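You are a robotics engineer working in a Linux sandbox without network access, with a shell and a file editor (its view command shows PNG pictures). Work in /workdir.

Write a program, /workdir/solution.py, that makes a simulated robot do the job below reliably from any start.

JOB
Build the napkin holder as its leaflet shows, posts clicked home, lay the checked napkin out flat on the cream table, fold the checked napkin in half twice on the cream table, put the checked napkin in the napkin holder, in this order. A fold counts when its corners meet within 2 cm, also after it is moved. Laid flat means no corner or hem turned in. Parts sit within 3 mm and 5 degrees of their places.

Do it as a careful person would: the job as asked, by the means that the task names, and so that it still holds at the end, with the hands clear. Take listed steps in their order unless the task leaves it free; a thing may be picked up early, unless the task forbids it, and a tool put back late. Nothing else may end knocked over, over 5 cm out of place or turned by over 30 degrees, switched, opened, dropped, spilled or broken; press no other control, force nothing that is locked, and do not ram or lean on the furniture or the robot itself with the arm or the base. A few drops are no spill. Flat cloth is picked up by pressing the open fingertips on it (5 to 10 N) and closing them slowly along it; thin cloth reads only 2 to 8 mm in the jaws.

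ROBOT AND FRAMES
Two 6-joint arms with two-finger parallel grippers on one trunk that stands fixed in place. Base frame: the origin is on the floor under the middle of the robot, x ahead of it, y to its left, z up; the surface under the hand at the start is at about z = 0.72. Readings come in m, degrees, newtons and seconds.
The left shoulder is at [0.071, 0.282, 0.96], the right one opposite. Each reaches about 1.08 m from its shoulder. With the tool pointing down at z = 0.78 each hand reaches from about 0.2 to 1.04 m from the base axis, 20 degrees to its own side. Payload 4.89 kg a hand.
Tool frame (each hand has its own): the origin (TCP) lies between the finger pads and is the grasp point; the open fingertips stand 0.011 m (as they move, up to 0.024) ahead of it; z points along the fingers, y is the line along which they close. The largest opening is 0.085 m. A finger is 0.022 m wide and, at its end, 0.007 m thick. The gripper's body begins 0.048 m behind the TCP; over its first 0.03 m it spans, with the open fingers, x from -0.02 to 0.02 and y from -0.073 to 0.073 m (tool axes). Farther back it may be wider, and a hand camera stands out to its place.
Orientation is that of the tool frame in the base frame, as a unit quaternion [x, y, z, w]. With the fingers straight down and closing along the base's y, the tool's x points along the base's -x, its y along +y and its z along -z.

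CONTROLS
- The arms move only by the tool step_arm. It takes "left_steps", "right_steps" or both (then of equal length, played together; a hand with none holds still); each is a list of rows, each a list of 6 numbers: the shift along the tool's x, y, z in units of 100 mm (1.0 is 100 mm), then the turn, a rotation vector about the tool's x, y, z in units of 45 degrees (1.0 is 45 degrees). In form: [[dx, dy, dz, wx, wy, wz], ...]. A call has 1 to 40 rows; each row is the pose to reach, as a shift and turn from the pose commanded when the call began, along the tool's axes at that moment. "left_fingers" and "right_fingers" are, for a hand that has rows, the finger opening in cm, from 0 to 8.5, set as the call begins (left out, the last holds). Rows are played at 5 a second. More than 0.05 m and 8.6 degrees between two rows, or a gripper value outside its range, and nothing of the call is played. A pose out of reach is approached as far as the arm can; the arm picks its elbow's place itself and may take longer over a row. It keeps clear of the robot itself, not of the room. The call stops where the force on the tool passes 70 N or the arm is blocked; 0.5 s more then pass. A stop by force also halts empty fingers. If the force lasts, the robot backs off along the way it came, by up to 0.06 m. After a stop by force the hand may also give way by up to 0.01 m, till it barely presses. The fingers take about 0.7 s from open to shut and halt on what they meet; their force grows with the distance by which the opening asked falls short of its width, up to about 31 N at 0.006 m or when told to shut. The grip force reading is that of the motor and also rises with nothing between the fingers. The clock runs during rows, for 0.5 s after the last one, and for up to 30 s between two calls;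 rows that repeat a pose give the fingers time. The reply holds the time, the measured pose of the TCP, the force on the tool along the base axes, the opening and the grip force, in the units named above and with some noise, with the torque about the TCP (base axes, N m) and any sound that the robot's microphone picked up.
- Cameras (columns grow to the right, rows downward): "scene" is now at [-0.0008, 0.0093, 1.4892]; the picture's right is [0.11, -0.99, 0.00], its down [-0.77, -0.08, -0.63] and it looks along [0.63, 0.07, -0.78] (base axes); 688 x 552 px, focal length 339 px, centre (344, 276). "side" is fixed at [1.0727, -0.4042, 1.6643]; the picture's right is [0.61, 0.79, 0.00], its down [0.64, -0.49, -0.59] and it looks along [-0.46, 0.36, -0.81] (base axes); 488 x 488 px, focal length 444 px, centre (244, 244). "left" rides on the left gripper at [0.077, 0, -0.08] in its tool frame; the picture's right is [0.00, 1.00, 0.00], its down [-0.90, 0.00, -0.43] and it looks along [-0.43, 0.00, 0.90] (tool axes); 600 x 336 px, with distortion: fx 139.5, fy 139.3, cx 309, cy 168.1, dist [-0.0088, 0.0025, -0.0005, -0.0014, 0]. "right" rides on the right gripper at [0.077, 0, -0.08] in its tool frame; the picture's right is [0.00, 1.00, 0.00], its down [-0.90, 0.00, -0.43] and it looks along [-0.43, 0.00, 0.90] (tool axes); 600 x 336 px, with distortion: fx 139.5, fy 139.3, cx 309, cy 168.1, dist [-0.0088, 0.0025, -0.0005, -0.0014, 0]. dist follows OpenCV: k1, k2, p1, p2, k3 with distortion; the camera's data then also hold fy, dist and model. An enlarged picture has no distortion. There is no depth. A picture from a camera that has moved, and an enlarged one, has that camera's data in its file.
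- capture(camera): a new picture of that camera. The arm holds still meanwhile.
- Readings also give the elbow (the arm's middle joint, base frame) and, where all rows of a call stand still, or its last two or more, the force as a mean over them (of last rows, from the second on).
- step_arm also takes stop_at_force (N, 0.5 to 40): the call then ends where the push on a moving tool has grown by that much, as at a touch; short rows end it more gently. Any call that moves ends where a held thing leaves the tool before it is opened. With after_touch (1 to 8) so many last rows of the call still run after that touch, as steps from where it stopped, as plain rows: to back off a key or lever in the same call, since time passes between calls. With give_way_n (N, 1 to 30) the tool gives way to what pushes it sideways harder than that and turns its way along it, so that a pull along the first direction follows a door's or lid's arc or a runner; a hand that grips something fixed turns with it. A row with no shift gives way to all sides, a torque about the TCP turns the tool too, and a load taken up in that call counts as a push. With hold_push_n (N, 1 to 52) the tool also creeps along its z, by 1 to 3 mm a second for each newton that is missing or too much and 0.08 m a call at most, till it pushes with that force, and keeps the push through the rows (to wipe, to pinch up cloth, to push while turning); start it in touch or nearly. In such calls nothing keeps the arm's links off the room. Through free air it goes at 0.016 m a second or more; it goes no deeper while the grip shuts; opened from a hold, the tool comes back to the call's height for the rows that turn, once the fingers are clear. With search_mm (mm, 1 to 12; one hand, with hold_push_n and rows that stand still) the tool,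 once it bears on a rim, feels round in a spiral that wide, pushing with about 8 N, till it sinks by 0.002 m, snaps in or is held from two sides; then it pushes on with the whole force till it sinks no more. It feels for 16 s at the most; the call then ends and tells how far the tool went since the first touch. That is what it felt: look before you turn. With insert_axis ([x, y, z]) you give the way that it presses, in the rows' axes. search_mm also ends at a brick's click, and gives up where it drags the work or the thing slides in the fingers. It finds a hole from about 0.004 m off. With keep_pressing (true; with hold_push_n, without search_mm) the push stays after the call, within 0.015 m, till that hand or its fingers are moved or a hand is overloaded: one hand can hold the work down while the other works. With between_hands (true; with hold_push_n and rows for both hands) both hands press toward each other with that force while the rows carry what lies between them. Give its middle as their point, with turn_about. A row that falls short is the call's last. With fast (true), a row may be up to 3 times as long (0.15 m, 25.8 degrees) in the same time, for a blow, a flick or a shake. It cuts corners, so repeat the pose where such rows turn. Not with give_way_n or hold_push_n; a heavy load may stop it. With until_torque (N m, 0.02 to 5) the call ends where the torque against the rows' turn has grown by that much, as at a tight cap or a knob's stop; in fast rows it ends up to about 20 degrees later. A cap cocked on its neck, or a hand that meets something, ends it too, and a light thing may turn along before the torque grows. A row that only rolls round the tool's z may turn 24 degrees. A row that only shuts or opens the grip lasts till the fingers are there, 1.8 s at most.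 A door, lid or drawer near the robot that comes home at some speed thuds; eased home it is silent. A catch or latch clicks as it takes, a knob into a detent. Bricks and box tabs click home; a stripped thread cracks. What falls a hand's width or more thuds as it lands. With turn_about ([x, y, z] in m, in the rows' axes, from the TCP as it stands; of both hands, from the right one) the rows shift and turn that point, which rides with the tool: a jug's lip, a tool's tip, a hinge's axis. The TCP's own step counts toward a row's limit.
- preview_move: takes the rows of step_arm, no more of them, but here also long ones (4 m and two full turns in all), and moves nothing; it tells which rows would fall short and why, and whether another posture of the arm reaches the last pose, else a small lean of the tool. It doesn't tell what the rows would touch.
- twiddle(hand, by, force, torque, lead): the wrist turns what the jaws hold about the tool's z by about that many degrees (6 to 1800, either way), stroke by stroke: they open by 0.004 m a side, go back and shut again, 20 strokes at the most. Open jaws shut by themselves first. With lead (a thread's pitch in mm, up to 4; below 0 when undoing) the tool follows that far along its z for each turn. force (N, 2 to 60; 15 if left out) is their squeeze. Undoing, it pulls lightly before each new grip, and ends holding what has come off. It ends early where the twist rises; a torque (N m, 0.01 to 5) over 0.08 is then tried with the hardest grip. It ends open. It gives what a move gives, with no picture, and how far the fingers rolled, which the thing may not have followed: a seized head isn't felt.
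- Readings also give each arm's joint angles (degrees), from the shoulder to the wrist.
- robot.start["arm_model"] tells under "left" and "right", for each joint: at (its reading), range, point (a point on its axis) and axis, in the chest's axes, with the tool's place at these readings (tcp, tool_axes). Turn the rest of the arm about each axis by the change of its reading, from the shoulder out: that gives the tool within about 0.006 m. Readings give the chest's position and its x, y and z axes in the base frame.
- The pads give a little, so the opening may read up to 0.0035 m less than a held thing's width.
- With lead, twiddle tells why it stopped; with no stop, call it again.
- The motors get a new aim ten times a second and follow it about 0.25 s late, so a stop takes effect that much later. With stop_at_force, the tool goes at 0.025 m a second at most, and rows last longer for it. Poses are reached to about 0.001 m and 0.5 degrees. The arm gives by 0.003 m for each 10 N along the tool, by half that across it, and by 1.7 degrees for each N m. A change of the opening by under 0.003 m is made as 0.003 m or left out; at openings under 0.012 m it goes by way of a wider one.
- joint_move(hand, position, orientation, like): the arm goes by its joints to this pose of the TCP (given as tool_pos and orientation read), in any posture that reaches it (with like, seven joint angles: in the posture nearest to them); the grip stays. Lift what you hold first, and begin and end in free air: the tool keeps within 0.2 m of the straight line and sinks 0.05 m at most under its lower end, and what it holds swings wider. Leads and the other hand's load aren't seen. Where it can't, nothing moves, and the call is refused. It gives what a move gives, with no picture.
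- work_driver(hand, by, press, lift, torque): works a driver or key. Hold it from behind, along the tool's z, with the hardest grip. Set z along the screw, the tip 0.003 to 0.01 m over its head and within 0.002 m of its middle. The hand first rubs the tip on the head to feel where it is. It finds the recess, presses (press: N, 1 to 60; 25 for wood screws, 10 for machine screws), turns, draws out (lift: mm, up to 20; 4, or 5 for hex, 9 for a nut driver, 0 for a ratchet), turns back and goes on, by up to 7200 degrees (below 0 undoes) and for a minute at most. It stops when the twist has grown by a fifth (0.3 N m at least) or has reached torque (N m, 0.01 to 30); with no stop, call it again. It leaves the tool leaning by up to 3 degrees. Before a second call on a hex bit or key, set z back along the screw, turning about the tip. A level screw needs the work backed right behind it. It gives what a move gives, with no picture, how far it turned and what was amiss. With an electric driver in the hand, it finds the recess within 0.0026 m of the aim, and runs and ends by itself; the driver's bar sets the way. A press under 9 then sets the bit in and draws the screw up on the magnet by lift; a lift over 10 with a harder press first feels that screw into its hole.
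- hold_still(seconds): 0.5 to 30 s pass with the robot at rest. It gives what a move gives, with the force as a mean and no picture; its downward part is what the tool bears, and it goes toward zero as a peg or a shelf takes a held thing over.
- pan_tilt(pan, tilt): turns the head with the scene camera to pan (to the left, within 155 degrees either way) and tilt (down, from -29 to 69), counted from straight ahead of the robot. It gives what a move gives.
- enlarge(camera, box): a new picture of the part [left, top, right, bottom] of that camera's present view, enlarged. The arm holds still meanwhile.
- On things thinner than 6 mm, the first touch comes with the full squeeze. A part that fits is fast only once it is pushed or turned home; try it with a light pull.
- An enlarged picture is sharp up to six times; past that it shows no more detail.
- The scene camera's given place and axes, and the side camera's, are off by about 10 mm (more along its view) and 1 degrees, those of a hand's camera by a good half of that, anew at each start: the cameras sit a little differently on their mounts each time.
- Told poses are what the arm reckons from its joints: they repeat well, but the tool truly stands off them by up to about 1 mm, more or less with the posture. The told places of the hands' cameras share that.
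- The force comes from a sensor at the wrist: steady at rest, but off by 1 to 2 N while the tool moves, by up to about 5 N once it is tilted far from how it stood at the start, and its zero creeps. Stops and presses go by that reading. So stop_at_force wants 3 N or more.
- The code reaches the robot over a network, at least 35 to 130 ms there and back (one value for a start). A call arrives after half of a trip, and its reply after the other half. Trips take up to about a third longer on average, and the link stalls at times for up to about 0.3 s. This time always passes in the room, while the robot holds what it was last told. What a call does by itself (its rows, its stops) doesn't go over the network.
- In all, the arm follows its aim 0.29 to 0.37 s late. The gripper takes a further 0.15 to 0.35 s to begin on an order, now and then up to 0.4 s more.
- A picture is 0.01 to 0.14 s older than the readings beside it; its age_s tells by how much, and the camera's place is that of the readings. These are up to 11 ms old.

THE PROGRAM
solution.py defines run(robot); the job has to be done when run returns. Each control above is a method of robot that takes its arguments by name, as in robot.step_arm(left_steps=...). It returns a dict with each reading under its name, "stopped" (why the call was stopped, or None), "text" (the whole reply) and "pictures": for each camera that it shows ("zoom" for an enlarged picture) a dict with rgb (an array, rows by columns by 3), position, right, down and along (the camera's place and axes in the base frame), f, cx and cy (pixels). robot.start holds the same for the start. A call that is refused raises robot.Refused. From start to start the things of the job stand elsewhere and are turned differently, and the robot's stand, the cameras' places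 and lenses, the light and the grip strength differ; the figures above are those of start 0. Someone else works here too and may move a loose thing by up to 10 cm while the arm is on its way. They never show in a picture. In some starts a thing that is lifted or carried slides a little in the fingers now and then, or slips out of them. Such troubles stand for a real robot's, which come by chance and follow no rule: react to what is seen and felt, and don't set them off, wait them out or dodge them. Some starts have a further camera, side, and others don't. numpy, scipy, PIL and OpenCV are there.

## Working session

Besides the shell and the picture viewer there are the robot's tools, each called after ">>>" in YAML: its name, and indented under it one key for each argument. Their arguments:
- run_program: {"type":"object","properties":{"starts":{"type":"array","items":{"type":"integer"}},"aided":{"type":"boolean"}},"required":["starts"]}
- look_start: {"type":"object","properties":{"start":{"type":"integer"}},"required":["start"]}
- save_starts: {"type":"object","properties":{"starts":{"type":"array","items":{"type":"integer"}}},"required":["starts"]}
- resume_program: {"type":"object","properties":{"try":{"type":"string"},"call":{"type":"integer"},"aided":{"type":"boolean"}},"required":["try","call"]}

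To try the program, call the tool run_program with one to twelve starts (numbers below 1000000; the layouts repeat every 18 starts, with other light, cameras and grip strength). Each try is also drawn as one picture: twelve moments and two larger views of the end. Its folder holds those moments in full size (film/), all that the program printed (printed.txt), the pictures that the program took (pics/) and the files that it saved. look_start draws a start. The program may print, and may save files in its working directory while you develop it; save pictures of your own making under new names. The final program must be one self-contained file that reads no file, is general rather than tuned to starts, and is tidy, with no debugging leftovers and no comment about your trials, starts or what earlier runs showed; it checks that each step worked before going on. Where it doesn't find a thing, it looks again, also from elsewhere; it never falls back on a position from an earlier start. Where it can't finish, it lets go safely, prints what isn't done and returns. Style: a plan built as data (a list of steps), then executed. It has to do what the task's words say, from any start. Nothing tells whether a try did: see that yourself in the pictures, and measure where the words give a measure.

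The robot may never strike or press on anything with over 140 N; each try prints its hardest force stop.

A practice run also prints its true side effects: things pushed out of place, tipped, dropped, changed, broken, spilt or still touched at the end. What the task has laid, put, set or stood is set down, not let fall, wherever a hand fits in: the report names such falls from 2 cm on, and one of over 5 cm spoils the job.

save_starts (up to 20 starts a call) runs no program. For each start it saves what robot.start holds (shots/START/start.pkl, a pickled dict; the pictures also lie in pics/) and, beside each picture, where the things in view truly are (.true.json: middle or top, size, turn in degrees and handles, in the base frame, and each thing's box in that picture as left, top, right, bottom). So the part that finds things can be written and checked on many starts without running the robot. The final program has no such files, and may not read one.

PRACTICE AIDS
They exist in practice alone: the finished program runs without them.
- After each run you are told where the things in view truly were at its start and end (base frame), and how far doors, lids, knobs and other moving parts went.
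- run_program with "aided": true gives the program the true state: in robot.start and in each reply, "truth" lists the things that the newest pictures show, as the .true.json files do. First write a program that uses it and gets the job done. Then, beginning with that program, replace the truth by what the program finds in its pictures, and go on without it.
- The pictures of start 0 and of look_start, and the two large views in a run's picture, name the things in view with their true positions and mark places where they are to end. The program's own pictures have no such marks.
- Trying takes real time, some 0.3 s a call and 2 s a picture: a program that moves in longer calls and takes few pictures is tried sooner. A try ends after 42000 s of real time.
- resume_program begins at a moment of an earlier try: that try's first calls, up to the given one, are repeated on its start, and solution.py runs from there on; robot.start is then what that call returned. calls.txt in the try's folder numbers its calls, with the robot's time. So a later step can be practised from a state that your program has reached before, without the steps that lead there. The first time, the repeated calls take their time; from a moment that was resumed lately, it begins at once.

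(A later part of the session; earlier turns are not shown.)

```bash
cd /workdir; cat src/hands.py src/main.py
```

```text
# ---------------------------------------------------------------- hands on cloth

PUSH, STILL = 6, np.zeros(3)
NARROW, IRON, WIDE, TWO_LAYERS = 0.014, 0.07, 0.084, 0.00225
# Two fingertips, `bite` apart along `across`, press on the cloth about `point` and go to the opening `end` while the hand
# moves by `drag`. A `single` hold is to take only the uppermost of several layers.
Hold = collections.namedtuple("Hold", "point across drag bite end single", defaults=(0.008, False))


def look_down(bench, middle, distance, half=None):
    """A picture from as straight above the place as either hand's camera can get."""
    options, blocks = [], bench.blocks()
    for hand, yaw, lean in itertools.product(HANDS, (0, 90, -90, 170, -170), range(0, 60, 10)):
        root = bench.rig.arms[hand].root
        axes = turn(direction(heading(middle - root) - 90), lean) @ facing(yaw)
        tool = bench.eyes[hand].aim(middle, distance, axes, 0.07)
        if bench.room(hand, tool, 0.085, blocks) > 0.02:
            options.append((lean + abs(yaw) / 40 + 3 * norm(middle - root), hand, tool))
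    if not options:
        raise Trouble("no camera gets over that place")
    _, hand, tool = min(options, key=lambda option: option[0])
    bench.take_over(hand)
    bench.travel(hand, tool, fingers=0.085)
    return bench.eyes[hand].look(None if half is None else area(middle, half, 0))


def on_holder(bench, points, margin=0.0):
    return np.abs(apply(np.linalg.inv(bench.holder), points)[..., :2]).max(-1) < SLAB.half[0] + margin


def ground(bench, point):
    """The point on what bears the cloth there: the holder's plate or the table."""
    return at_height(point, PLATE_TOP if on_holder(bench, point) else TABLE)


def see_napkin(bench):
    """The napkin's outline; where it is not all in view, the camera follows it or searches."""
    places = [bench.spot + LEFT * y for y in (0, 0.3, -0.3, -0.6)]
    middle = places[1] if bench.napkin is None else bench.napkin
    distance, half = (0.42, 0.15) if len(bench.hems) == 2 else (0.46, 0.255)

    def allowed(points):
        hidden = (points[..., 0] > bench.back + 0.01) & (points[..., 1] < bench.back_end - 0.03)
        return (inside(bench.table, points) > -0.02) & ~hidden

    for _ in range(7):
        view = look_down(bench, middle, distance, half)
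        napkin, whole = trace(view, ground(bench, middle), allowed)
        dbg_cloth(bench, view, napkin, whole)
        if whole and norm(napkin.middle - middle) < 0.12:
            bench.napkin = at_height(napkin.middle, TABLE)
            return napkin
        if napkin is None and not places:
            break
        middle = places.pop(0) if napkin is None else at_height(napkin.middle, TABLE)
        distance = min(distance + 0.04, 0.56)
        half = 0.55 * distance
    raise Trouble("the napkin does not show")


def last_seen(bench):
    napkin, bench.seen = bench.seen or see_napkin(bench), None
    return napkin


def leaning(way, degrees):
    """The turn that swings the fingertips back against that way."""
    return turn(direction(heading(way) + 90), degrees)


def fingertips(bench, hand):
    return apply(bench.rig.tool(hand), UP * tip_reach(bench.rig.opening(hand)))


def present(bench, hands):
    return {hand: bench.rig.tool(hand) for hand in hands}


def raised(tools, height, aside=STILL):
    return {hand: shifted(tool, UP * height + aside) for hand, tool in tools.items()}


def dragged(tools, holds):
    return {hand: shifted(tool, holds[hand].drag) for hand, tool in tools.items()}


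def reaching(bench, hand, point, axes, most=60):
    """Like touching, with the tool swung out of these axes as little as the arm needs, by `most` degrees at most."""
    arm, tools = bench.rig.arms[hand], []
    pivot = direction(heading(point - arm.root) - 90)
    for swing in (swing for swing in (0, 10, -10, 20, -20, 30, 40, 50, 60) if swing <= most):
        tools.append(touching(point, turn(pivot, swing) @ axes))
        if arm.margin(tools[-1]) > 10:
            return tools[-1]
    return max(tools, key=arm.margin)


def contacts(bench, hand, hold):
    """The poses, cheapest first with their cost, that put both fingertips down for that hold."""
    found, arm, blocks = [], bench.rig.arms[hand], bench.blocks()[1:]
    for side, tilt in itertools.product((90, -90), (0, 8, -8, 15, -15, 28, -28, 40, -40)):
        axes = facing(heading(hold.across) + side, tilt)
        tool = touching(ground(bench, hold.point - axes[:, 0] * 0.011 * np.sign(tilt)), axes, hold.bite)
        room = min(bench.room(hand, shifted(tool, shift + UP * 0.005), max(hold.bite, 0.06), blocks)
                   for shift in (STILL, UP * 0.1, hold.drag * 1.3, hold.drag + UP * 0.1)[:4 if hold.drag.any() else 2])
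        if room > 0.002:
            found.append((abs(tilt) / 20 + (arm.yaw(tool) / 250) ** 2 + max(0, 12 - arm.margin(tool)) / 8 + 20 * max(0, 0.02 - room), tool))
    return sorted(found, key=lambda contact: contact[0])


def takes(bench, holds, gap=0.012):
    """The cheapest ways, as (cost, tools), in which one hand or both can take their holds and stay that far apart."""
    found = {}
    choices = itertools.product(*(contacts(bench, hand, hold)[:14] for hand, hold in holds.items()))
    for cost, choice in sorted(((sum(cost for cost, _ in choice), choice) for choice in choices), key=lambda item: item[0]):
        tools = {hand: tool for hand, (_, tool) in zip(holds, choice)}
        sides = tuple(tool[:3, 1] @ holds[hand].across > 0 for hand, tool in tools.items())
        if sides not in found and (len(tools) == 1 or min(apart(bench, tools), apart(bench, dragged(tools, holds))) > gap):
            found[sides] = cost, tools
    return list(found.values())


def either_hand(first, second):
    """The ways to share two holds between the hands without crossing the arms much."""
    return [dict(zip(HANDS, pair)) for pair in ((first, second), (second, first)) if unit(pair[0].point - pair[1].point)[1] > -0.28]


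def two_handed(bench, holds, gaps=(0.012,)):
    """The ways for both hands to take the two holds with those gaps between them, as (cost, holds, tools)."""
    return list({cost: (cost, pair, tools) for pair in either_hand(*holds) for gap in gaps
                 for cost, tools in takes(bench, pair, gap)}.values())


def shared_out(bench, holds):
    """Deals the holds out in turns, as (holds, tools): to both hands at once where they stay well apart and do not pull
    against each other."""
    while holds:
        first, holds = holds[0], holds[1:]
        shares = [{hand: first} for hand in HANDS] + [pair for hold in holds if unit(first.drag) @ unit(hold.drag) > -0.5
                                                      for pair in either_hand(first, hold)]
        turns = [(cost + (len(share) == 1) * (0.8 + 0.5 * all(tool[2, 3] > TABLE + 0.2 for tool in present(bench, share).values())),
                  share, tools) for share in shares for cost, tools in takes(bench, share, 0.05)[:1]]
        if turns:
            _, share, tools = min(turns, key=lambda option: option[0])
            holds = [hold for hold in holds if not any(hold is taken for taken in share.values())]
            yield share, tools


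def passes(bench, start, stops, blocks):
    """Can the hands go on from the start through the stops, each a pose by hand, without winding a wrist round?"""
    arms, legs = bench.rig.arms, []
    for stop in stops:
        for hand, tool in stop.items():
            if arms[hand].margin(tool) < 6 or abs(arms[hand].yaw(tool) - arms[hand].yaw(start[hand])) > 100:
                return False
            if bench.room(hand, tool, 0.02, blocks[1:] if apply(tool, UP * TIP)[2] < TABLE + 0.02 else blocks) < 0.001:
                return False
            legs.append((hand, start[hand], tool))
        if len(stop) == 2 and apart(bench, stop) < 0.004:
            return False
        start = stop
    return all(bench.room(hand, arms[hand].line(begin, end)[0](0.5), 0.02, blocks[1:]) > 0 for hand, begin, end in legs)


def held_line(tools):
    """The middle, on the table, between the shut fingertips, and the way from there to those of the first hand."""
    tips = [at_height(apply(tool, UP * TIP), TABLE) for tool in tools.values()]
    return (tips[0] + tips[-1]) / 2, (tips[0] - tips[-1]) / 2


def swung(bench, tools, place, spin, way=AHEAD, lean=0.0, spread=0.0, slack=20):
    """The hands moved as one to that place: turned about the vertical by `spin`, leaned, and each by `spread` farther
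    from the other. Where an arm needs it, its hand swings out of that lean by up to `slack`."""
    half = held_line(tools)[1]
    half = turn(UP, spin) @ (half + unit(half) * spread)
    return {hand: reaching(bench, hand, place + half * SIDES[hand], leaning(way, lean) @ turn(UP, spin) @ tool[:3, :3], slack)
            for hand, tool in tools.items()}


def move_hands(bench, stops, speed, **options):
    """Move through the stops, each a tool pose by hand."""
    return bench.rig.follow({hand: [stop[hand] for stop in stops] for hand in stops[0]}, speed=speed, **options)


def glide(bench, stops, speed, **options):
    """Move through the stops and make sure that the hands arrive."""
    reply = move_hands(bench, stops, speed, **options)
    if reply["stopped"] or any(norm(bench.rig.place(hand) - tool[:3, 3]) > 0.01 for hand, tool in stops[-1].items()):
        raise Trouble(f"the hands did not get there: {reply['stopped']}")


def hover(bench, tools, holds):
    """Bring one hand or both to 0.1 m over these poses; two hands come in together, each from its own side."""
    rig, blocks, above = bench.rig, bench.blocks(), raised(tools, 0.1)
    if len(tools) == 1:
        hand, = tools
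        bench.take_over(hand)
        return bench.travel(hand, above[hand], fingers=holds[hand].bite)
    for hand in sorted(HANDS, key=lambda hand: SIDES[hand] * rig.place(hand)[1]):
        aside = (shifted(above[hand], (LEFT * SIDES[hand] + UP / 3) * y) for y in (0.12, 0.08, 0.04))
        bench.travel(hand, next((tool for tool in aside if bench.room(hand, tool, 0.06, blocks) > 0.005), above[hand]),
                     fingers=holds[hand].bite)
    glide(bench, [above], 0.15)


def check_unmoved(bench, hand, napkin):
    """Make sure, from close by, that the napkin still lies as it was seen."""
    view, rim = bench.eyes[hand].look(napkin.rim), napkin.rim[::5]
    rim = rim[np.linalg.norm(rim - fingertips(bench, hand), axis=1) < 0.22]
    inward = np.array([unit(napkin.middle - point) for point in rim])
    within, beyond = blueness(view, rim + inward * 0.018), blueness(view, rim - inward * 0.022)
    wrong = np.sum(within < 0.1) + np.sum(beyond > 0.35)
    note('unmoved', wrong, np.isfinite(within).sum())
    if wrong > 0.25 * np.isfinite(within).sum() + 2:
        raise Trouble("the napkin is no longer where it was")


def press_on(bench, tools, push, slant=STILL):
    """Lower the fingertips to these poses, moving by `slant` as they come down, till they press on the cloth."""
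    glide(bench, [raised(tools, 0.025, -slant)], 0.12)
    move_hands(bench, [raised(tools, 0.002)], 0.025, stop_at_force=6)
    bench.rig.stay(list(tools), 4, hold_push_n=push)


def holding(bench, hand):
    return 0.0002 < bench.rig.opening(hand) < 0.018


def pinch(bench, tools, holds, push, slant=STILL):
    """Gather the cloth into a pleat, take the weight off the fingertips and shut them; tells whether all have caught it."""
    rig = bench.rig
    press_on(bench, tools, push, slant)
    longest, bench.pinches = max(norm(hold.drag) for hold in holds.values()), sorted({*bench.pinches, *tools})
    end = min(hold.end for hold in holds.values())
    if move_hands(bench, [dragged(present(bench, tools), holds)], max(longest / 4, 0.001),
                  rest=1 if longest else 4, fingers=end, hold_push_n=push)["stopped"]:
        raise Trouble("the fingers met something hard while they shut")
    rig.follow({hand: [shifted(rig.tool(hand), UP * (0.00065 * max(rig.force(hand)[2] - 1.5, push - 2) + 0.0022 * (end > NARROW)))]
                for hand in tools})
    dbg_hands(bench, 'tent', list(tools) if end > NARROW else [])
    weak = list(tools)
    for openings in ((0,), (0,), (0.006, 0)):
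        for opening in openings if weak else ():
            rig.stay(weak, 4, fingers=opening)
        weak = [hand for hand in tools if rig.state[hand + "_gripper_force"] < 14]
        note('weak', [(rig.opening(hand), rig.state[hand + '_gripper_force']) for hand in weak]) if weak else 0
    note('pinch', [(rig.opening(hand), rig.state[hand + '_gripper_force']) for hand in tools])
    return all(holding(bench, hand) for hand in tools)


def ironing(tool, middle):
    """How a hand moves while it opens, so that the finger nearer to the napkin's middle stays where it is."""
    across = unit(at_height(tool[:3, 1], 0))
    return across * np.clip(2 * across @ unit(apply(tool, UP * TIP) - middle), -1, 1) * (IRON / 2 + 0.002)


def withdrawn(tools):
    return {hand: shifted(tool, UP * 0.05 - tool[:3, 2] * 0.03) for hand, tool in tools.items()}


def iron_out(bench, hands, middle):
    """Open these pinches on the table, so that the fingers smooth the gathered cloth away from its middle where there is room."""
    blocks, ends = bench.blocks()[1:], {}
    bench.rig.stay(hands, 5, hold_push_n=PUSH)
    for hand, tool in present(bench, hands).items():
        end = shifted(tool, ironing(tool, middle))
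        ends[hand] = end if bench.room(hand, end, IRON, blocks) > 0 else tool
    longest = max(norm(end[:3, 3] - bench.rig.place(hand)) for hand, end in ends.items())
    move_hands(bench, [ends], max(0.005, longest / 2), rest=2, fingers=IRON, hold_push_n=PUSH)
    bench.pinches = [hand for hand in bench.pinches if hand not in hands]
    move_hands(bench, [raised(present(bench, hands), 0.015), withdrawn(present(bench, hands))], 0.12)


def release(bench, opening, stops):
    """Open the fingers and draw them off the cloth through the stops."""
    bench.rig.stay(bench.pinches, 4, fingers=opening)
    bench.pinches = []
    move_hands(bench, stops, 0.1)


def carry(bench, stops, speed, **options):
    """Move the cloth through the stops."""
    glide(bench, stops, speed, **options)
    if not all(holding(bench, hand) for hand in stops[0]):
        raise Trouble("the cloth has slipped from the fingers")


def draw_taut(bench, most):
    """Move the hands apart, each by `most` at most, till the cloth pulls; tells how far each is to stay out."""
    before = held_line(present(bench, HANDS))[1]
    bench.rig.follow({hand: [shifted(bench.rig.tool(hand), unit(before) * side * most)] for hand, side in SIDES.items()},
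                     speed=0.025, stop_at_force=3)
    after = held_line(present(bench, HANDS))[1]
    note('span', round(2 * norm(before), 3), round(2 * norm(after), 3))
    return max(0.0, norm(after) - norm(before) - 0.003)


def lift_off(bench, hands):
    """Raise the hands well clear, so that no cloth stays caught on a finger; arms that lie close together draw apart."""
    rig, blocks, ends = bench.rig, bench.blocks(), {}
    close = apart(bench, present(bench, HANDS)) < 0.08
    for hand in HANDS if close else hands:
        home, rise = unit(at_height(rig.arms[hand].root - rig.place(hand), 0)), max(0, TABLE + 0.24 - rig.place(hand)[2])
        options = [shifted(rig.tool(hand), UP * rise + home * back + LEFT * SIDES[hand] * 0.08 * close)
                   for back in (0.06 * close, 0.1, 0.18, 0, -0.05)]
        ends[hand] = max(options, key=lambda tool: min(bench.room(hand, tool, WIDE, blocks), 0.01))
    move_hands(bench, [ends], 0.15)


def draw_back(bench, hands):
    for hand in hands:
        if bench.rig.place(hand)[2] < TABLE + 0.1:
            move_hands(bench, [withdrawn(present(bench, [hand]))], 0.1)
    if hands:
        lift_off(bench, hands)
    for hand in hands:
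        bench.park(hand)


def lay_down(bench, hands):
    """Let the cloth that hangs from these hands sink onto the free spot."""
    tools = present(bench, hands)
    middle, half = held_line(tools)
    height = max(0.25, max(fingertips(bench, hand)[2] for hand in hands) - TABLE)
    bench.napkin, bench.trail = bench.spot, None
    for place in (middle + UP * height, bench.spot + UP * height, bench.spot + UP * 0.03):
        move_hands(bench, [{hand: reaching(bench, hand, place + half * SIDES[hand], facing(bench.rig.arms[hand].yaw(tool)))
                            for hand, tool in tools.items()}], 0.15)


def free_hands(bench):
    """Lay down whatever cloth the hands still hold, let go and draw the hands back."""
    laden = [hand for hand in bench.pinches if holding(bench, hand)]
    if any(fingertips(bench, hand)[2] > TABLE + 0.06 for hand in laden):
        draw_back(bench, [hand for hand in HANDS if hand not in laden])
        lay_down(bench, laden)
    if bench.pinches:
        release(bench, 0.035, [raised(present(bench, bench.pinches), 0.05)])
    draw_back(bench, HANDS)


# ---------------------------------------------------------------- the plan

Step = collections.namedtuple("Step", "name action arguments recovery attempts")


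def recover_napkin(bench):
    bench.seen = None
    free_hands(bench)


FRESH_START = Step("slide the holder aside", clear_spot, (), recover_napkin, 4)
PLAN = [
    Step("find the base and its parts", get_bearings, (), None, 3),
    Step("click the far left post home", fit_part, (("post", 0),), sort_out_parts, 6),
    Step("click the far right post home", fit_part, (("post", 3),), sort_out_parts, 6),
    Step("click the near left post home", fit_part, (("post", 1),), sort_out_parts, 6),
    Step("click the near right post home", fit_part, (("post", 2),), sort_out_parts, 6),
    Step("slide the left slat in", fit_part, (LEFT_SLAT,), sort_out_parts, 6),
    Step("slide the right slat in", fit_part, (RIGHT_SLAT,), sort_out_parts, 6),
    Step("slide the near slat in", fit_part, (NEAR_SLAT,), sort_out_parts, 6),
    Step("slide the far slat in", fit_part, (FAR_SLAT,), sort_out_parts, 6),
    Step("find room for the napkin", choose_spot, (), None, 3),
    FRESH_START,
    Step("lay the napkin out flat", lay_flat, (), recover_napkin, 2),
    Step("fold the napkin in half", fold_once, (), recover_napkin, 10),
    Step("fold the napkin in half again", fold_again, (), recover_napkin, 10),
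    Step("put the napkin in the holder", put_away, (), recover_napkin, 8),
    Step("take the hands away", draw_back, (HANDS,), None, 2),
]


def work_through(bench, mishaps):
    """Carry the plan out, with new attempts where a step fails; tells the steps that are not done."""
    failures, index, recovery = collections.Counter(), 0, None
    while index < len(PLAN):
        step = PLAN[index]
        try:
            if recovery is not None:
                recovery(bench)
            note('STEP', step.name, round(time.time() - T0))
            step.action(bench, *step.arguments)
            index, recovery = index + 1, None
        except mishaps as trouble:
            print(f"{step.name}: {trouble}")
            note('TROUBLE', trouble)
            failures[step.name] += 1
            index, recovery = PLAN.index(FRESH_START) if isinstance(trouble, Spoilt) else index, step.recovery
            if failures[step.name] >= step.attempts:
                break
    return PLAN[index:]


def run(robot):
    bench, mishaps = Bench(robot), (Trouble, robot.Refused)
    try:
        undone = work_through(bench, mishaps)
    except TimeUp:
        return print('TIME UP')
    for let_go_of in (put_back, free_hands) if undone else ():
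        try:
            let_go_of(bench)
        except mishaps as trouble:
            print(f"letting go: {trouble}")
    print("Not done: " + "; ".join(step.name for step in undone) if undone else "Done.")
```

```bash
cd /workdir; cat src/flat.py src/dev.py
```

```text
# ---------------------------------------------------------------- turning the napkin on the table

def pivot(bench):
    """The place near the free spot where the napkin has most room to turn."""
    blocks = bench.blocks()[1:]
    return max((bench.spot + vec(-x, y, 0) for x, y in itertools.product((0, 0.02, 0.04), (0, 0.04, 0.08))),
               key=lambda place: min(leeway(place[None], blocks), 0.24) - 0.3 * norm(place - bench.spot))


def stroke_course(bench, tools, place, spin):
    return (swung(bench, tools, place, spin * share) for share in np.linspace(0, 1, 2 + int(abs(spin) / 15)))


def best_stroke(bench, depth, middle, place, angle):
    """The holds and tools with which both hands can turn the napkin by the largest share of the angle, and that share.
    `depth` tells how far points, counted from the napkin's middle, lie inside it."""
    blocks = bench.blocks()
    for strokes, radius, skew, closing in itertools.product((1, 2, 3, 4), (0.11, 0.08), (0, 20, -20, 40, -40, 60, -60), (0, 90)):
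        spin = angle / strokes
        line = 90 - spin / 2 + skew
        offsets = np.outer((radius, -radius), direction(line))
        if abs(spin) / 2 + abs(skew) < 85 and depth(offsets).min() > 0.022 and inside(bench.table, middle + offsets).min() > 0.03:
            holds = {hand: Hold(middle + offset, direction(line + closing), STILL, NARROW) for hand, offset in zip(HANDS, offsets)}
            for _, tools in takes(bench, holds):
                if passes(bench, tools, stroke_course(bench, tools, place, spin), blocks):
                    return holds, tools, spin
    raise Trouble("the hands cannot turn the napkin")


def turn_napkin(bench, napkin, place, angle):
    """Press both hands on the napkin, slide it to that place and turn it there, stroke by stroke."""
    middle, done = at_height(napkin.middle, TABLE), 0.0
    bench.turns += 1
    while middle is not place or abs(angle - done) > 1:
        holds, tools, spin = best_stroke(
            bench, lambda offsets: napkin.depth(napkin.middle + offsets @ turn(UP, done)), middle, place, angle - done)
        dbg_plan('turn', tools)
        note('plan turn', round(angle), round(spin), place[:2])
        hover(bench, tools, holds)
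        press_on(bench, tools, PUSH)
        level = at_height(place, np.mean([fingertips(bench, hand)[2] for hand in HANDS]))
        glide(bench, list(stroke_course(bench, present(bench, HANDS), level, spin)), 0.07, hold_push_n=PUSH)
        move_hands(bench, [raised(present(bench, HANDS), 0.06)], 0.12)
        lift_off(bench, HANDS)
        middle, done, bench.napkin = place, done + spin, place
        bench.hems = [turn(UP, spin) @ hem for hem in bench.hems]
        bench.trail = None if bench.trail is None else turn(UP, spin) @ bench.trail


# ---------------------------------------------------------------- laying the napkin out flat

LIGHT = 1.7
Drape = collections.namedtuple("Drape", "drop span length width")
CONE, TRIANGLE, SQUARE = Drape(0.42, 0, 0.45, 0.18), Drape(0.235, 0.42, 0.25, 0.46), Drape(0.3, 0.29, SIDE, SIDE)
# The stops that draw the napkin onto the table, as (share of the way, share of the drop).
DRAWING = ((0.24, 0.93), (0.52, 0.62), (0.76, 0.35), (1, 0.11), (0.99, 0.02))
# A grasp with a `twist` can be had only once the napkin is turned by that angle.
Grasp = collections.namedtuple("Grasp", "cost shape holds front twist", defaults=(None,))
Landing = collections.namedtuple("Landing", "cost way centre run scraped")
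Round = collections.namedtuple("Round", "cost grasp tools spin landing")


def beak_hold(tip, inset=0.028):
    """A pinch that folds the tip along its middle."""
    return Hold(tip.place - tip.out * inset, np.cross(UP, tip.out), STILL, 0.05)


def corner_hold(tip, inset=0.035):
    """A pinch in which the outer finger draws a corner inward."""
    return Hold(tip.place - tip.out * inset, -tip.out, -tip.out * 0.023, 0.046)


def hem_grasps(bench, napkin, cost, holds, front):
    """The napkin hangs open from the two ends of a hem. They are taken as they lie or after the napkin is turned."""
    for pair in either_hand(*holds):
        yield Grasp(cost, SQUARE, pair, front)
    for way in (0, -90):
        twist, place = wrap(way - heading(front)), pivot(bench)
        spin = turn(UP, twist)
        moved = (hold._replace(point=place + spin @ (hold.point - napkin.middle), across=spin @ hold.across, drag=spin @ hold.drag)
                 for hold in holds)
        for pair in either_hand(*moved):
            yield Grasp(cost + 0.15 + abs(twist) / 1500 + 0.4 * bench.turns, SQUARE, pair, direction(way), twist)


def square_grasps(bench, napkin, stubborn):
    """What is turned in falls open if it hangs at the bottom, so the hem with the truest corners is taken. A corner that
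    stays tucked under can be swept out once the napkin is laid on its other face."""
    corners, tips = napkin.corners, napkin.tips()
    gaps = [norm(tip.place - corner) + max(0, abs(tip.angle - 100) - 12) / 1200 for tip, corner in zip(tips, corners)]
    for k in range(4):
        if max(gaps[k], gaps[k - 1]) < 0.085:
            holds = [corner_hold(tip) if tip.angle > 70 else beak_hold(tip) for tip in (tips[k], tips[k - 1])]
            cost, front = 16 * (gaps[k] + gaps[k - 1]), unit(corners[k] - corners[k - 3])
            yield from hem_grasps(bench, napkin, cost, holds, front)
            if stubborn and napkin.share > 0.92 and napkin.bluntness().max() > 0.009:
                yield from hem_grasps(bench, napkin, cost - 1.5, holds, -front)


def triangle_grasps(bench, napkin, ends):
    """Where the napkin lies folded from corner to corner, its short sides are hems, and the upper of its two apexes is wanted.
    Which kind of pinch leaves the lower one behind depends on the weave, so they are tried in turn."""
    up = unit(np.cross(UP, ends[0].place - ends[1].place))
    up *= np.sign(up @ (napkin.middle - ends[0].place))
    apex = napkin.tip(up)
    hold = (corner_hold, beak_hold)[len(bench.missed) % 2](napkin.top_corner(apex))._replace(single=True)
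    for end, far_end in (ends, ends[::-1]):
        side = apex.place - end.place
        if side @ up > 0.165 and apex.angle < 135 and 0.24 < norm(side) < 0.35:
            cost, front = 0.7 + 6 * abs(SIDE - norm(side)) + max(0, end.angle - 65) / 60, unit(np.cross(UP, side))
            yield from hem_grasps(bench, napkin, cost, (hold, beak_hold(end)), front * np.sign(front @ (end.place - far_end.place)))


def chord_grasps(bench, napkin):
    """A cone has a corner at each end, and hung from these it becomes a triangle."""
    longest = max((direction(angle) for angle in range(0, 180, 10)), key=lambda way: np.ptp(napkin.rim @ way))
    ends = sorted((napkin.tip(way) for way in (longest, -longest)), key=lambda end: -end.place[1])
    chord = ends[0].place - ends[1].place
    if norm(chord) < 0.36:
        return []
    sides = list(triangle_grasps(bench, napkin, ends)) if 0.38 < napkin.share < 0.65 else []
    cost, holds = 1.9 + 8 * max(0, 0.42 - norm(chord)) + 0.8 * bool(sides), dict(zip(HANDS, map(beak_hold, ends)))
    return sides + [Grasp(cost, TRIANGLE, holds, unit(np.cross(UP, chord)) * sense) for sense in (1, -1)]


def within_walls(bench, hold):
    """The hold, moved off the holder's sides if it lies on the plate."""
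    if not on_holder(bench, hold.point):
        return hold
    return hold._replace(point=apply(bench.holder, apply(np.linalg.inv(bench.holder), hold.point).clip(-0.04, 0.04)))


def cone_grasps(bench, napkin):
    """Hung from any tip, the napkin becomes a cone; if no tip can be had, its middle has to do. Where cones do not open
    it, its layers have to be parted."""
    single = bench.rounds[-2:] == [CONE, CONE] and len(bench.missed) < 3
    knot = napkin.plan.places(np.argwhere(napkin.stripes).mean(0)) if napkin.stripes.any() else napkin.middle
    tips = {tuple(tip.place.round(2)): tip for tip in (napkin.tip(direction(angle)) for angle in range(0, 360, 10))}
    deepest = napkin.plan.places(np.unravel_index(napkin.depths.argmax(), napkin.depths.shape))
    for hand, tip in itertools.product(HANDS, tips.values()):
        free = norm(tip.place - knot) if bench.trail is None else (tip.place - napkin.middle) @ bench.trail
        yield Grasp(3.9 - 4 * min(free, 0.25) + max(0, tip.angle - 85) / 60, CONE, {hand: beak_hold(tip)._replace(single=single)}, tip.out)
    for hand, way in itertools.product(HANDS, (AHEAD, LEFT)):
        yield Grasp(8, CONE, {hand: within_walls(bench, beak_hold(Tip(deepest, way, 360), 0))}, way)


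def unfolding_grasps(bench, napkin):
    """A folded napkin falls open when it is lifted by its top layer, on the side where its hems lie."""
    front = unit(sum(bench.hems))
    if len(bench.hems) == 1:
        tips = (napkin.tip(unit(front + np.cross(UP, front) * side)) for side in (1, -1))
        return hem_grasps(bench, napkin, 0, [corner_hold(tip, 0.045)._replace(single=True) for tip in tips], front)
    tip, misses = napkin.tip(front), len(bench.missed)
    holds = corner_hold(tip), beak_hold(tip, 0.06), corner_hold(tip, 0.1), beak_hold(tip, 0.12)
    hold = within_walls(bench, holds[misses % 4])._replace(single=misses < 4)
    return [Grasp(0, CONE, {hand: hold}, front) for hand in HANDS]


def grasps_on(bench, napkin):
    """The ways to take the napkin, best first. What has been tried in vain since the last cone counts for less."""
    tried = list(itertools.takewhile(lambda shape: shape is not CONE, bench.rounds[::-1]))
    found = [*cone_grasps(bench, napkin), *chord_grasps(bench, napkin), *(unfolding_grasps(bench, napkin) if bench.hems else ()),
             *(square_grasps(bench, napkin, bench.nearly >= 2) if napkin.share > 0.56 else ())]

    def cost(grasp):
        missed = sum(shape is grasp.shape and (grasp.twist is not None or norm(hold.point - place) < 0.03)
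                     for hold in grasp.holds.values() for shape, place in bench.missed)
        again = grasp.shape is SQUARE and tried[:1] == [SQUARE] and bench.trail is not None \
            and turn(UP, grasp.twist or 0) @ bench.trail @ grasp.front < -0.7
        return (grasp.cost + 0.4 * missed + (1.3 * (napkin.share < 0.7) + 0.1 * again) * tried.count(grasp.shape)
                + 4 * (grasp.shape is not SQUARE and napkin.share > 0.75))

    def on_table(hold):
        return inside(bench.table, hold.point + np.outer((-0.03, 0.03), hold.across)).min() > 0.008

    return sorted((grasp._replace(cost=cost(grasp)) for grasp in found if all(map(on_table, grasp.holds.values()))),
                  key=lambda grasp: grasp.cost)


def landings(bench, shape):
    """Where and which way that shape could be drawn onto the table; over its edge is best, which scrapes the cloth smooth."""
    blocks = bench.blocks()[1:]
    for angle, x, y, drag in itertools.product(range(0, 360, 30), (0, -0.04, 0.04), (0, 0.07, 0.14), (0.17, 0.13, 0.09, 0.05, 0.01)):
        way, centre, run = direction(angle), bench.spot + vec(x, y, 0), shape.length / 2 + drag
        foot, rim = rim_of(centre - way * run, way, 0, shape.width), rim_of(centre, way, shape.length, shape.width)
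        overhang = -inside(bench.table, foot)
        scraped = bool(overhang.min() > 0.015)
        if (drag < 0.1 or scraped and shape is SQUARE) and (shape is not CONE or overhang.max() < 0) \
                and clearance(bench, rim, blocks) > 0.005 and leeway(foot, blocks) > 0.015:
            askew = abs(wrap(angle, 90)) / 300 if shape is SQUARE else abs(wrap(angle - 90 * (shape is CONE), 180)) / 100
            yield Landing(1.2 * norm(centre - bench.spot) + max(3 * (0.09 - drag), (drag - 0.09) / 2) + askew
                          + (0.35 if shape is SQUARE else 0.15) * (not scraped) + 5 * max(0, 0.07 - leeway(rim, blocks)),
                          way, centre, run, scraped)


def course(bench, plan, tools, spread=0.0):
    """The stops that hang the napkin up and those that draw it onto the table."""
    shape, (_, way, centre, run, scraped) = plan.grasp.shape, plan.landing
    start, hang = held_line(tools)[0], centre - way * run
    top, length = max(0.33, shape.drop + 0.075), run + shape.length / 2 - 0.035
    lifting = (swung(bench, tools, start + along * (hang - start) + UP * z * top, plan.spin * spun, spread=-0.006)
               for along, z, spun in ((0.02, 0.18, 0), (0.1, 0.5, 0.1), (0.35, 0.85, 0.4), (0.7, 1, 0.75), (1, 1, 1)))
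    laying = (swung(bench, tools, hang + way * along * length + UP * z * shape.drop, plan.spin, spread=spread)
              for along, z in ((0, 1.13),) + ((0, 0.88),) * scraped + DRAWING)
    return lifting, laying


def feasible(bench, plan, start, stops, blocks):
    """Can the hands pass the stops and then open on the table?"""
    stops, kept = itertools.tee(stops)
    if not passes(bench, start, stops, blocks):
        return False
    ends = {hand: shifted(tool, ironing(tool, plan.landing.centre)) for hand, tool in list(kept)[-1].items()}
    return all(bench.room(hand, tool, IRON, blocks[1:]) > 0 for tools in (ends, withdrawn(ends)) for hand, tool in tools.items())


def rounds_for(bench, grasp, places):
    """All the rounds that begin with that grasp, feasible or not."""
    for (cost, tools), landing in itertools.product(takes(bench, grasp.holds), places):
        spin = wrap(heading(landing.way) - heading(grasp.front))
        if abs(spin) < (180 if len(tools) == 1 else 115 if grasp.twist is None else 5):
            yield Round(grasp.cost + 0.1 * cost + landing.cost + abs(spin) / 700, grasp, tools, spin, landing)


def best_round(bench, napkin):
    """The cheapest round that the arms can do."""
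    blocks, best = bench.blocks(), None
    places = {shape: list(landings(bench, shape)) for shape in (CONE, TRIANGLE, SQUARE)}
    for grasp in grasps_on(bench, napkin):
        limit = np.inf if best is None else best.cost
        if grasp.cost > limit:
            break
        for plan in sorted((plan for plan in rounds_for(bench, grasp, places[grasp.shape]) if plan.cost < limit), key=lambda plan: plan.cost):
            tools = dragged(plan.tools, grasp.holds)
            if feasible(bench, plan, tools, itertools.chain(*course(bench, plan, tools, 0.01)), blocks):
                best = plan
                break
    if best is None:
        raise Trouble("no hand reaches the napkin")
    return best


def catch(bench, napkin, hand, tool, hold):
    """Pinch with one hand, with a wider bite each time that the cloth does not buckle; tells whether it has what it wants."""
    inward = unit(at_height(napkin.middle - hold.point, 0))
    for wider in (0, 0.01, 0.02):
        bite = hold.bite + wider
        start = shifted(tool, inward * wider / 2 + tool[:3, 2] * (tip_reach(hold.bite) - tip_reach(bite)))
        if wider:
            glide(bench, [raised({hand: start}, 0.07)], 0.12, fingers=bite)
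        caught = pinch(bench, {hand: start}, {hand: hold._replace(drag=hold.drag * bite / hold.bite)},
                       LIGHT if hold.single and not wider else PUSH)
< truncated lines 255-284 >
...ch, list(course(bench, plan, tools)[0]), 0.2)
    if len(tools) == 2:
        slack = max(0.01, shape.span / 2 - norm(held_line(tools)[1]))
        most = next((most for most in (slack, slack / 2) if feasible(
            bench, plan, present(bench, tools), course(bench, plan, tools, most)[1], bench.blocks())), 0.01)
        spread = draw_taut(bench, most + 0.008) - 0.008
        dbg_hang(bench)
    bench.napkin, bench.trail = landing.centre, -landing.way
    carry(bench, list(course(bench, plan, tools, spread)[1]), 0.16)
    dbg_hands(bench, 'laid', list(tools) if shape is SQUARE else [])
    iron_out(bench, list(tools), landing.centre)
    lift_off(bench, tools)


def sweeps(bench, napkin):
    """Holds for the places where the cloth falls short of its square: one fingertip holds it down while the other strokes
    outward over what is turned in. Much that is missing lies underneath, and would only be creased, unless the napkin has
    just been turned over."""
    gaps, points, holds = napkin.gaps(), [], []
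    faults = [gap for gap, blunt in zip(gaps, napkin.bluntness()) if gap[0] > 0.007 and blunt + gap[0] / 3 > 0.006]
    for gap, point, out in sorted(faults + [gap for gap in gaps[4:] if gap[0] > 0.012], key=lambda gap: -gap[0]):
        ray = point - np.outer(np.arange(np.clip(2 * gap + 0.012, 0.068, 0.13), 0.2, 0.002) - NARROW / 2, out)
        start = ray[np.argmax(napkin.depth(ray) > 0.015)]
        worthwhile = gap < 0.036 and napkin.share > 0.9 or bench.flipped and (point - napkin.middle) @ bench.trail > 0
        if all(norm(point - taken) > 0.07 for taken in points):
            points.append(point)
            if worthwhile and inside(bench.table, point) > 0:
                holds.append(Hold(start, out, out * (WIDE - NARROW) / 2, NARROW, WIDE))
    return holds[:6]


def pulls(bench, napkin):
    """If the napkin lies askew, the turn in which both hands draw its shorter diagonal out."""
    short, long = sorted(napkin.corners[:2] - napkin.corners[2:], key=norm)
    skew, centre = norm(long) - norm(short), napkin.corners.mean(0)
    holds = [Hold(centre + out * 0.13, np.cross(UP, out), out * (skew / 4 + 0.002), NARROW, NARROW) for out in (unit(short), -unit(short))]
    note('skew', round(skew, 3))
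    return [option[1:] for option in two_handed(bench, holds)[:1]] if skew > 0.02 and napkin.share > 0.92 else []


def well_placed(bench, napkin):
    return inside(bench.table, napkin.corners).min() > 0.003 and not (napkin.flat and first_fold(bench, napkin) is None)


def smooth(bench, napkin):
    """Sweep out what is turned in and pull the napkin square, for as long as that helps."""
    before = np.inf
    while napkin.share > (0.78 if bench.flipped else 0.9):
        note('blunt', (1000 * napkin.bluntness()).round(), napkin.flat, 'flipped' * bool(bench.flipped))
        if napkin.share > 0.9 and not well_placed(bench, napkin):
            turn_napkin(bench, napkin, bench.spot + napkin.middle - napkin.corners.mean(0),
                        -wrap(heading(napkin.corners[0] - napkin.corners[1]), 90))
            napkin, bench.turns = see_napkin(bench), 0
        missing, holds, pull = sum(max(0, gap) for gap, _, _ in napkin.gaps()), sweeps(bench, napkin), pulls(bench, napkin)
        if not holds + pull or missing > 0.8 * before:
            break
        for share, tools in itertools.chain(shared_out(bench, holds), pull):
            dbg_plan('sweep', tools)
            hover(bench, tools, share)
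            press_on(bench, tools, PUSH)
            move_hands(bench, [dragged(present(bench, tools), share)], 0.015,
                       fingers=max(hold.end for hold in share.values()), hold_push_n=PUSH)
            move_hands(bench, [raised(present(bench, tools), 0.06)], 0.12)
            lift_off(bench, tools)
        napkin, before = see_napkin(bench), missing
        if napkin.flat and napkin.share > 0.975 and well_placed(bench, napkin):
            break
    bench.nearly += napkin.share > 0.92
    return napkin


def lay_flat(bench):
    """Spread and smooth the napkin, round by round, till its whole square shows within reach."""
    bench.rounds, bench.missed, bench.turns, bench.nearly, smoothed = [], [], 0, 0, None
    for _ in range(40):
        dbg_cap()
        try:
            napkin = last_seen(bench)
            if smoothed != len(bench.rounds):
                smoothed = len(bench.rounds)
                napkin = smooth(bench, napkin)
            if napkin.flat and well_placed(bench, napkin):
                bench.seen, bench.hems, bench.flipped = napkin, [], False
                return
            plan = best_round(bench, napkin)
            if plan.grasp.twist is None:
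                spread_out(bench, napkin, plan)
            else:
                turn_napkin(bench, napkin, pivot(bench), plan.grasp.twist)
        except Trouble as trouble:
            note('TROUBLE', trouble)
            free_hands(bench)
    raise Trouble("the napkin does not come flat")
import os, time, pickle
np.set_printoptions(precision=4, suppress=True, linewidth=150)
START = int(os.getcwd().split('start')[-1].split('_')[0]) if 'start' in os.getcwd() else -1
T0 = time.time()
_call = Rig.call
def _logged(self, name, **k):
    r = _call(self, name, **k)
    self.n = getattr(self, 'n', 0) + 1
    extra = [l for l in r['text'].split('\n') if not l.startswith(('t:', 'left_', 'right_', 'chest', 'head', 'left j', 'right j')) and 'times; it has' not in l]
    with open('log.txt', 'a') as f:
        f.write(f"#{self.n} t={self.state['t']} real={time.time()-T0:.0f} {name} " + str({a: (len(b) if a.endswith('_steps') else b) for a, b in k.items()}) + ''.join(
            f" | {h[0]} {self.state[h+'_tool_pos']} F{self.state[h+'_ft_force']} o={self.state[h+'_opening']} g={self.state[h+'_gripper_force']}" for h in HANDS if h + '_steps' in k) + ' ' + ' / '.join(extra) + '\n')
    return r
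Rig.call = _logged
def note(*a):
    with open('log.txt', 'a') as f:
        print('   >>', *a, file=f)
def truth(rig, name):
    return [t for t in rig.state.get('truth', []) if t['name'] == name]
def snap(rig, cam, p, rad, tag):
    "dev picture about world point p"
    if cam in HANDS:
        c = dict(f=139.5, cx=309, cy=168); d = apply(np.linalg.inv(rig.tool(cam)), p) - vec(.077, 0, -.08)
        v = vec(d[1], d @ vec(-.903, 0, -.43), d @ vec(-.43, 0, .903)); W, H = 600, 336
    else:
        if not hasattr(rig, 'sc') or rig.sc[0] != rig.state['head pan, tilt']:
            rig.sc = rig.state['head pan, tilt'], rig.call('capture', camera='scene')['pictures']['scene']
        c = rig.sc[1]; d = p - c['position']; v = vec(d @ c['right'], d @ c['down'], d @ c['along']); H, W = c['rgb'].shape[:2]
    u = c['cx'] + c['f'] * v[0] / v[2]; w = c['cy'] + c['f'] * v[1] / v[2]; r = c['f'] * rad / v[2]
    rx = min(r * W / H, W / 2); r = min(r, H / 2); u = np.clip(u, rx, W - rx); w = np.clip(w, r, H - r)
    pic = rig.call('enlarge', camera=cam, box=[int(u - rx), int(w - r), int(u + rx), int(w + r)])['pictures']['zoom']
    cv2.imwrite(f's{rig.n:03d}_{tag}.png', pic['rgb'][:, :, ::-1])
    return pic
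def dbg(view, tag, *things):
    global DBG
    DBG = globals().get('DBG', 0) + 1
    k = 2 if tag == 'stock' else 1
    im = cv2.resize(view.rgb, None, fx=k, fy=k, interpolation=cv2.INTER_CUBIC)
    for shape, frame in things:
        for p in visible_edges(view, shape, frame, [t for t in things if t[0] is not shape])[1]:
            cv2.circle(im, (int((p[0] * k + (k - 1) / 2) * 8), int((p[1] * k + (k - 1) / 2) * 8)), 5, (0, 255, 0), -1, cv2.LINE_AA, 3)
    cv2.imwrite(f'd{DBG:03d}_{tag}.jpg', im[:, :, ::-1])
    pickle.dump((dict(rgb=view.rgb, told=view.told, frame=view.frame, f=view.f, centre=view.centre, white=view.white, fingers=[(s.boxes, f) for s, f in view.fingers]), [(s.boxes, f) for s, f in things]), open(f'd{DBG:03d}_{tag}.pkl', 'wb'))
    note('pic', DBG, tag)
LAST = {}
def _px(napkin, p):
    c = napkin.plan.cells(p); return int((napkin.plan.count - c[1]) * 2), int((napkin.plan.count - c[0]) * 2)
def dbg_cloth(bench, view, napkin, whole):
    global DBG
    DBG = globals().get('DBG', 0) + 1
    t = truth(bench.rig, 'checked napkin'); t = t[0] if t else None
    pickle.dump((dict(rgb=view.rgb, told=view.told, frame=view.frame, f=view.f, centre=view.centre, white=view.white, fingers=[(s.boxes, f) for s, f in view.fingers]), []), open(f'd{DBG:03d}_cloth.pkl', 'wb'))
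    pickle.dump(dict(truth=t, table=bench.table, holder=bench.holder, spot=bench.spot, trail=bench.trail, back=(bench.back, bench.back_end), middle=None if napkin is None else napkin.middle, call=bench.rig.n, fitted=list(bench.fitted), eyes={h: (e.mount, e.trim, e.white, e.lens.f, e.lens.centre) for h, e in bench.eyes.items()}, more={k: v for k, v in vars(bench).items() if k not in ('rig', 'eyes', 'fitted', 'loose', 'load', 'rounds', 'seen')}), open(f'd{DBG:03d}_state.pk', 'wb'))
    if napkin is None:
        cv2.imwrite(f'c{DBG:03d}.jpg', view.rgb[:, :, ::-1]); return note('pic', DBG, 'no napkin')
    im = np.nan_to_num(napkin.plan.draw(view, view.rgb.astype(np.float32)))[::-1, ::-1, ::-1].astype(np.uint8)
    im = cv2.resize(im, None, fx=2, fy=2, interpolation=cv2.INTER_CUBIC)
    for p in napkin.rim[::3]: cv2.circle(im, _px(napkin, p), 1, (0, 255, 255), -1)
    sq = napkin.share > 0.6
    if sq: cv2.polylines(im, [np.array([_px(napkin, p) for p in napkin.corners])], True, (0, 160, 0), 1)
    for k, p in enumerate(t['own_corners'] if t else []): cv2.circle(im, _px(napkin, np.array(p)), 5, (0, 0, 255), 2); cv2.putText(im, str(k), _px(napkin, np.array(p) + (0.01, 0, 0)), 0, 0.6, (0, 0, 255), 2)
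    _, a, b = napkin.box()
    text = f"#{bench.rig.n} a={napkin.share:.3f} box={norm(a):.3f}x{norm(b):.3f}" + (f" gap={max(g[0] for g in napkin.gaps()):.3f}" if sq else '') + (f" open={t['lies_open']} top={t['top_z']}" if t else '')
    u, v = _px(napkin, napkin.middle); u, v = np.clip(u, 270, 630), np.clip(v, 270, 630)
    LAST.update(im=im, napkin=napkin, name=f'c{DBG:03d}.jpg', crop=(slice(v - 270, v + 270), slice(u - 270, u + 270)))
    cv2.putText(im, text, (u - 268, v + 262), 0, 0.48, (0, 0, 0), 3); cv2.putText(im, text, (u - 268, v + 262), 0, 0.48, (255, 255, 255), 1)
    cv2.imwrite(LAST['name'], im[LAST['crop']])
    c = np.array(t['own_corners']) if t else None
    note('cloth', DBG, text, '' if whole else 'CUT', '' if t is None else f"d={[round(1000 * norm(c[i] - c[j])) for i, j in ((0, 1), (1, 2), (2, 3), (3, 0), (0, 2), (1, 3))]} z={(1000 * (c[:, 2] - TABLE)).round().astype(int).tolist()}")
def dbg_plan(tag, tools):
    for hand, T in tools.items():
        p = apply(T, UP * 0.02); y = T[:3, 1] * (0.008 if tag == 'sweep' else 0.028)
        if LAST and LAST['napkin'] is not None:
            cv2.line(LAST['im'], _px(LAST['napkin'], p - y), _px(LAST['napkin'], p + y), (255, 0, 255) if hand == 'left' else (0, 255, 0), 3)
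            cv2.imwrite(LAST['name'], LAST['im'][LAST['crop']])
    note(tag, [(h[0], T[:2, 3].round(3).tolist(), round(swing_and_yaw(T[:3, :3])[1]), round(np.degrees(np.arccos(min(1, -T[2, 2]))))) for h, T in tools.items()])
def dbg_map(free):
    cv2.imwrite('map.png', cv2.resize(free[::-1, ::-1].astype(np.uint8) * 255, None, fx=2, fy=2, interpolation=cv2.INTER_NEAREST))
def dbg_hands(bench, tag, hands, box=(195, 90, 425, 280)):
    if not DETAIL: return
    for h in hands:
        pic = bench.rig.call('enlarge', camera=h, box=list(box))['pictures']['zoom']
        cv2.imwrite(f's{bench.rig.n:03d}{h[0]}_{tag}.jpg', pic['rgb'][:, 60:-60, ::-1])
        t = truth(bench.rig, 'checked napkin')
        if t:
            c = np.array(t[0]['own_corners']); k = apply(np.linalg.inv(bench.rig.tool(h)), c) * 1000
            note(tag, 'o', bench.rig.opening(h), ((c - (0, 0, TABLE)) * 1000).round().astype(int).tolist(), 'd', [round(1000 * norm(c[i] - c[j])) for i, j in ((0, 1), (1, 2), (2, 3), (3, 0), (0, 2), (1, 3))], 'tool', k[np.linalg.norm(k, axis=1) < 50].round().astype(int).tolist())
DETAIL = True
def dbg_cap():
    if time.time() - T0 > CAP: raise TimeUp()
class TimeUp(Exception): pass

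CAP = 3400
def dbg_hang(bench):
    if not DETAIL: return
    rig = bench.rig; p = (rig.place('left') + rig.place('right')) / 2 - UP * 0.17
    if 'side' in rig.robot.start['pictures']:
        c = rig.robot.start['pictures']['side']; d = p - c['position']; v = vec(d @ c['right'], d @ c['down'], d @ c['along'])
        r = c['f'] * 0.3 / v[2]; u, w = (np.clip(c[k] + c['f'] * v[i] / v[2], r, 488 - r) for i, k in enumerate(('cx', 'cy')))
        pic = rig.call('enlarge', camera='side', box=[int(u - r), int(w - r), int(u + r), int(w + r)])['pictures']['zoom']
        cv2.imwrite(f's{rig.n:03d}s_hang.jpg', pic['rgb'][:, :, ::-1])
    try: snap(rig, 'scene', p, 0.25, 'hang')
    except Exception as e: note('snap', e)
RNG = np.random.default_rng(START + 1)
def variant(name, options):
    choice = options[RNG.integers(len(options))]
    note('variant', name, choice)
    return choice
def dbg_round(plan):
    dbg_plan('round', plan.tools)
    grasp, L = plan.grasp, plan.landing
    note('plan', {CONE: 'cone', TRIANGLE: 'tri', SQUARE: 'sq'}[grasp.shape], round(plan.cost, 2), round(grasp.cost, 2), '', 'scrape' * L.scraped, ''.join('d' if norm(h.drag) else 'b' for h in grasp.holds.values()), 'push', 6, 'spin', round(plan.spin), 'way', round(heading(L.way)), 'run', round(L.run - grasp.shape.length / 2, 2), L.centre[:2])
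AGAIN = True
def dbg_again():
    note('FINISHED', round(time.time() - T0))
    if AGAIN and time.time() - T0 < CAP - 500: raise Spoilt('once more')
def dbg_even(bench, napkin, holds):
    if not DETAIL or len(bench.hems) > 1: return
    out = []
    for h, hold in holds.items():
        view = bench.eyes[h].look(area(hold.point, 0.1, 0)); p = at_height(fingertips(bench, h), TABLE + 0.003); inw = unit(at_height(napkin.middle - p, 0))
        d = [stripe_offset(view, p + hold.across * s * (CHECK - hold.bite / 2), hold.across * s, inw * 0.012) for s in (1, -1)]
        out.append([None if x is None else round(1000 * x, 1) for x in d])
    note('even', out, 'across', hold.across[:2].round(2))
def dbg_parallax(bench, napkin):
    if not DETAIL: return
    global DBG
    for y in (0.2, -0.2):
        m = at_height(napkin.middle, TABLE); look_down(bench, m + LEFT * y, 0.42)
        h = min(HANDS, key=lambda h: norm(bench.rig.place(h) - m - LEFT * y)); view = bench.eyes[h].look(area(m, 0.22, 0)); DBG += 1
        pickle.dump((dict(rgb=view.rgb, told=view.told, frame=view.frame, f=view.f, centre=view.centre, white=view.white, fingers=[(s.boxes, f) for s, f in view.fingers]), []), open(f'd{DBG:03d}_par.pkl', 'wb'))

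def _safe(f):
    def g(*a, **k):
        try: return f(*a, **k)
        except Exception as e: note('DEBUGFAIL', f.__name__, repr(e)[:150])
    return g
dbg_even, dbg_parallax, dbg, dbg_cloth, dbg_plan, dbg_hands, dbg_hang, dbg_round, dbg_map = map(_safe, (dbg_even, dbg_parallax, dbg, dbg_cloth, dbg_plan, dbg_hands, dbg_hang, dbg_round, dbg_map))
```

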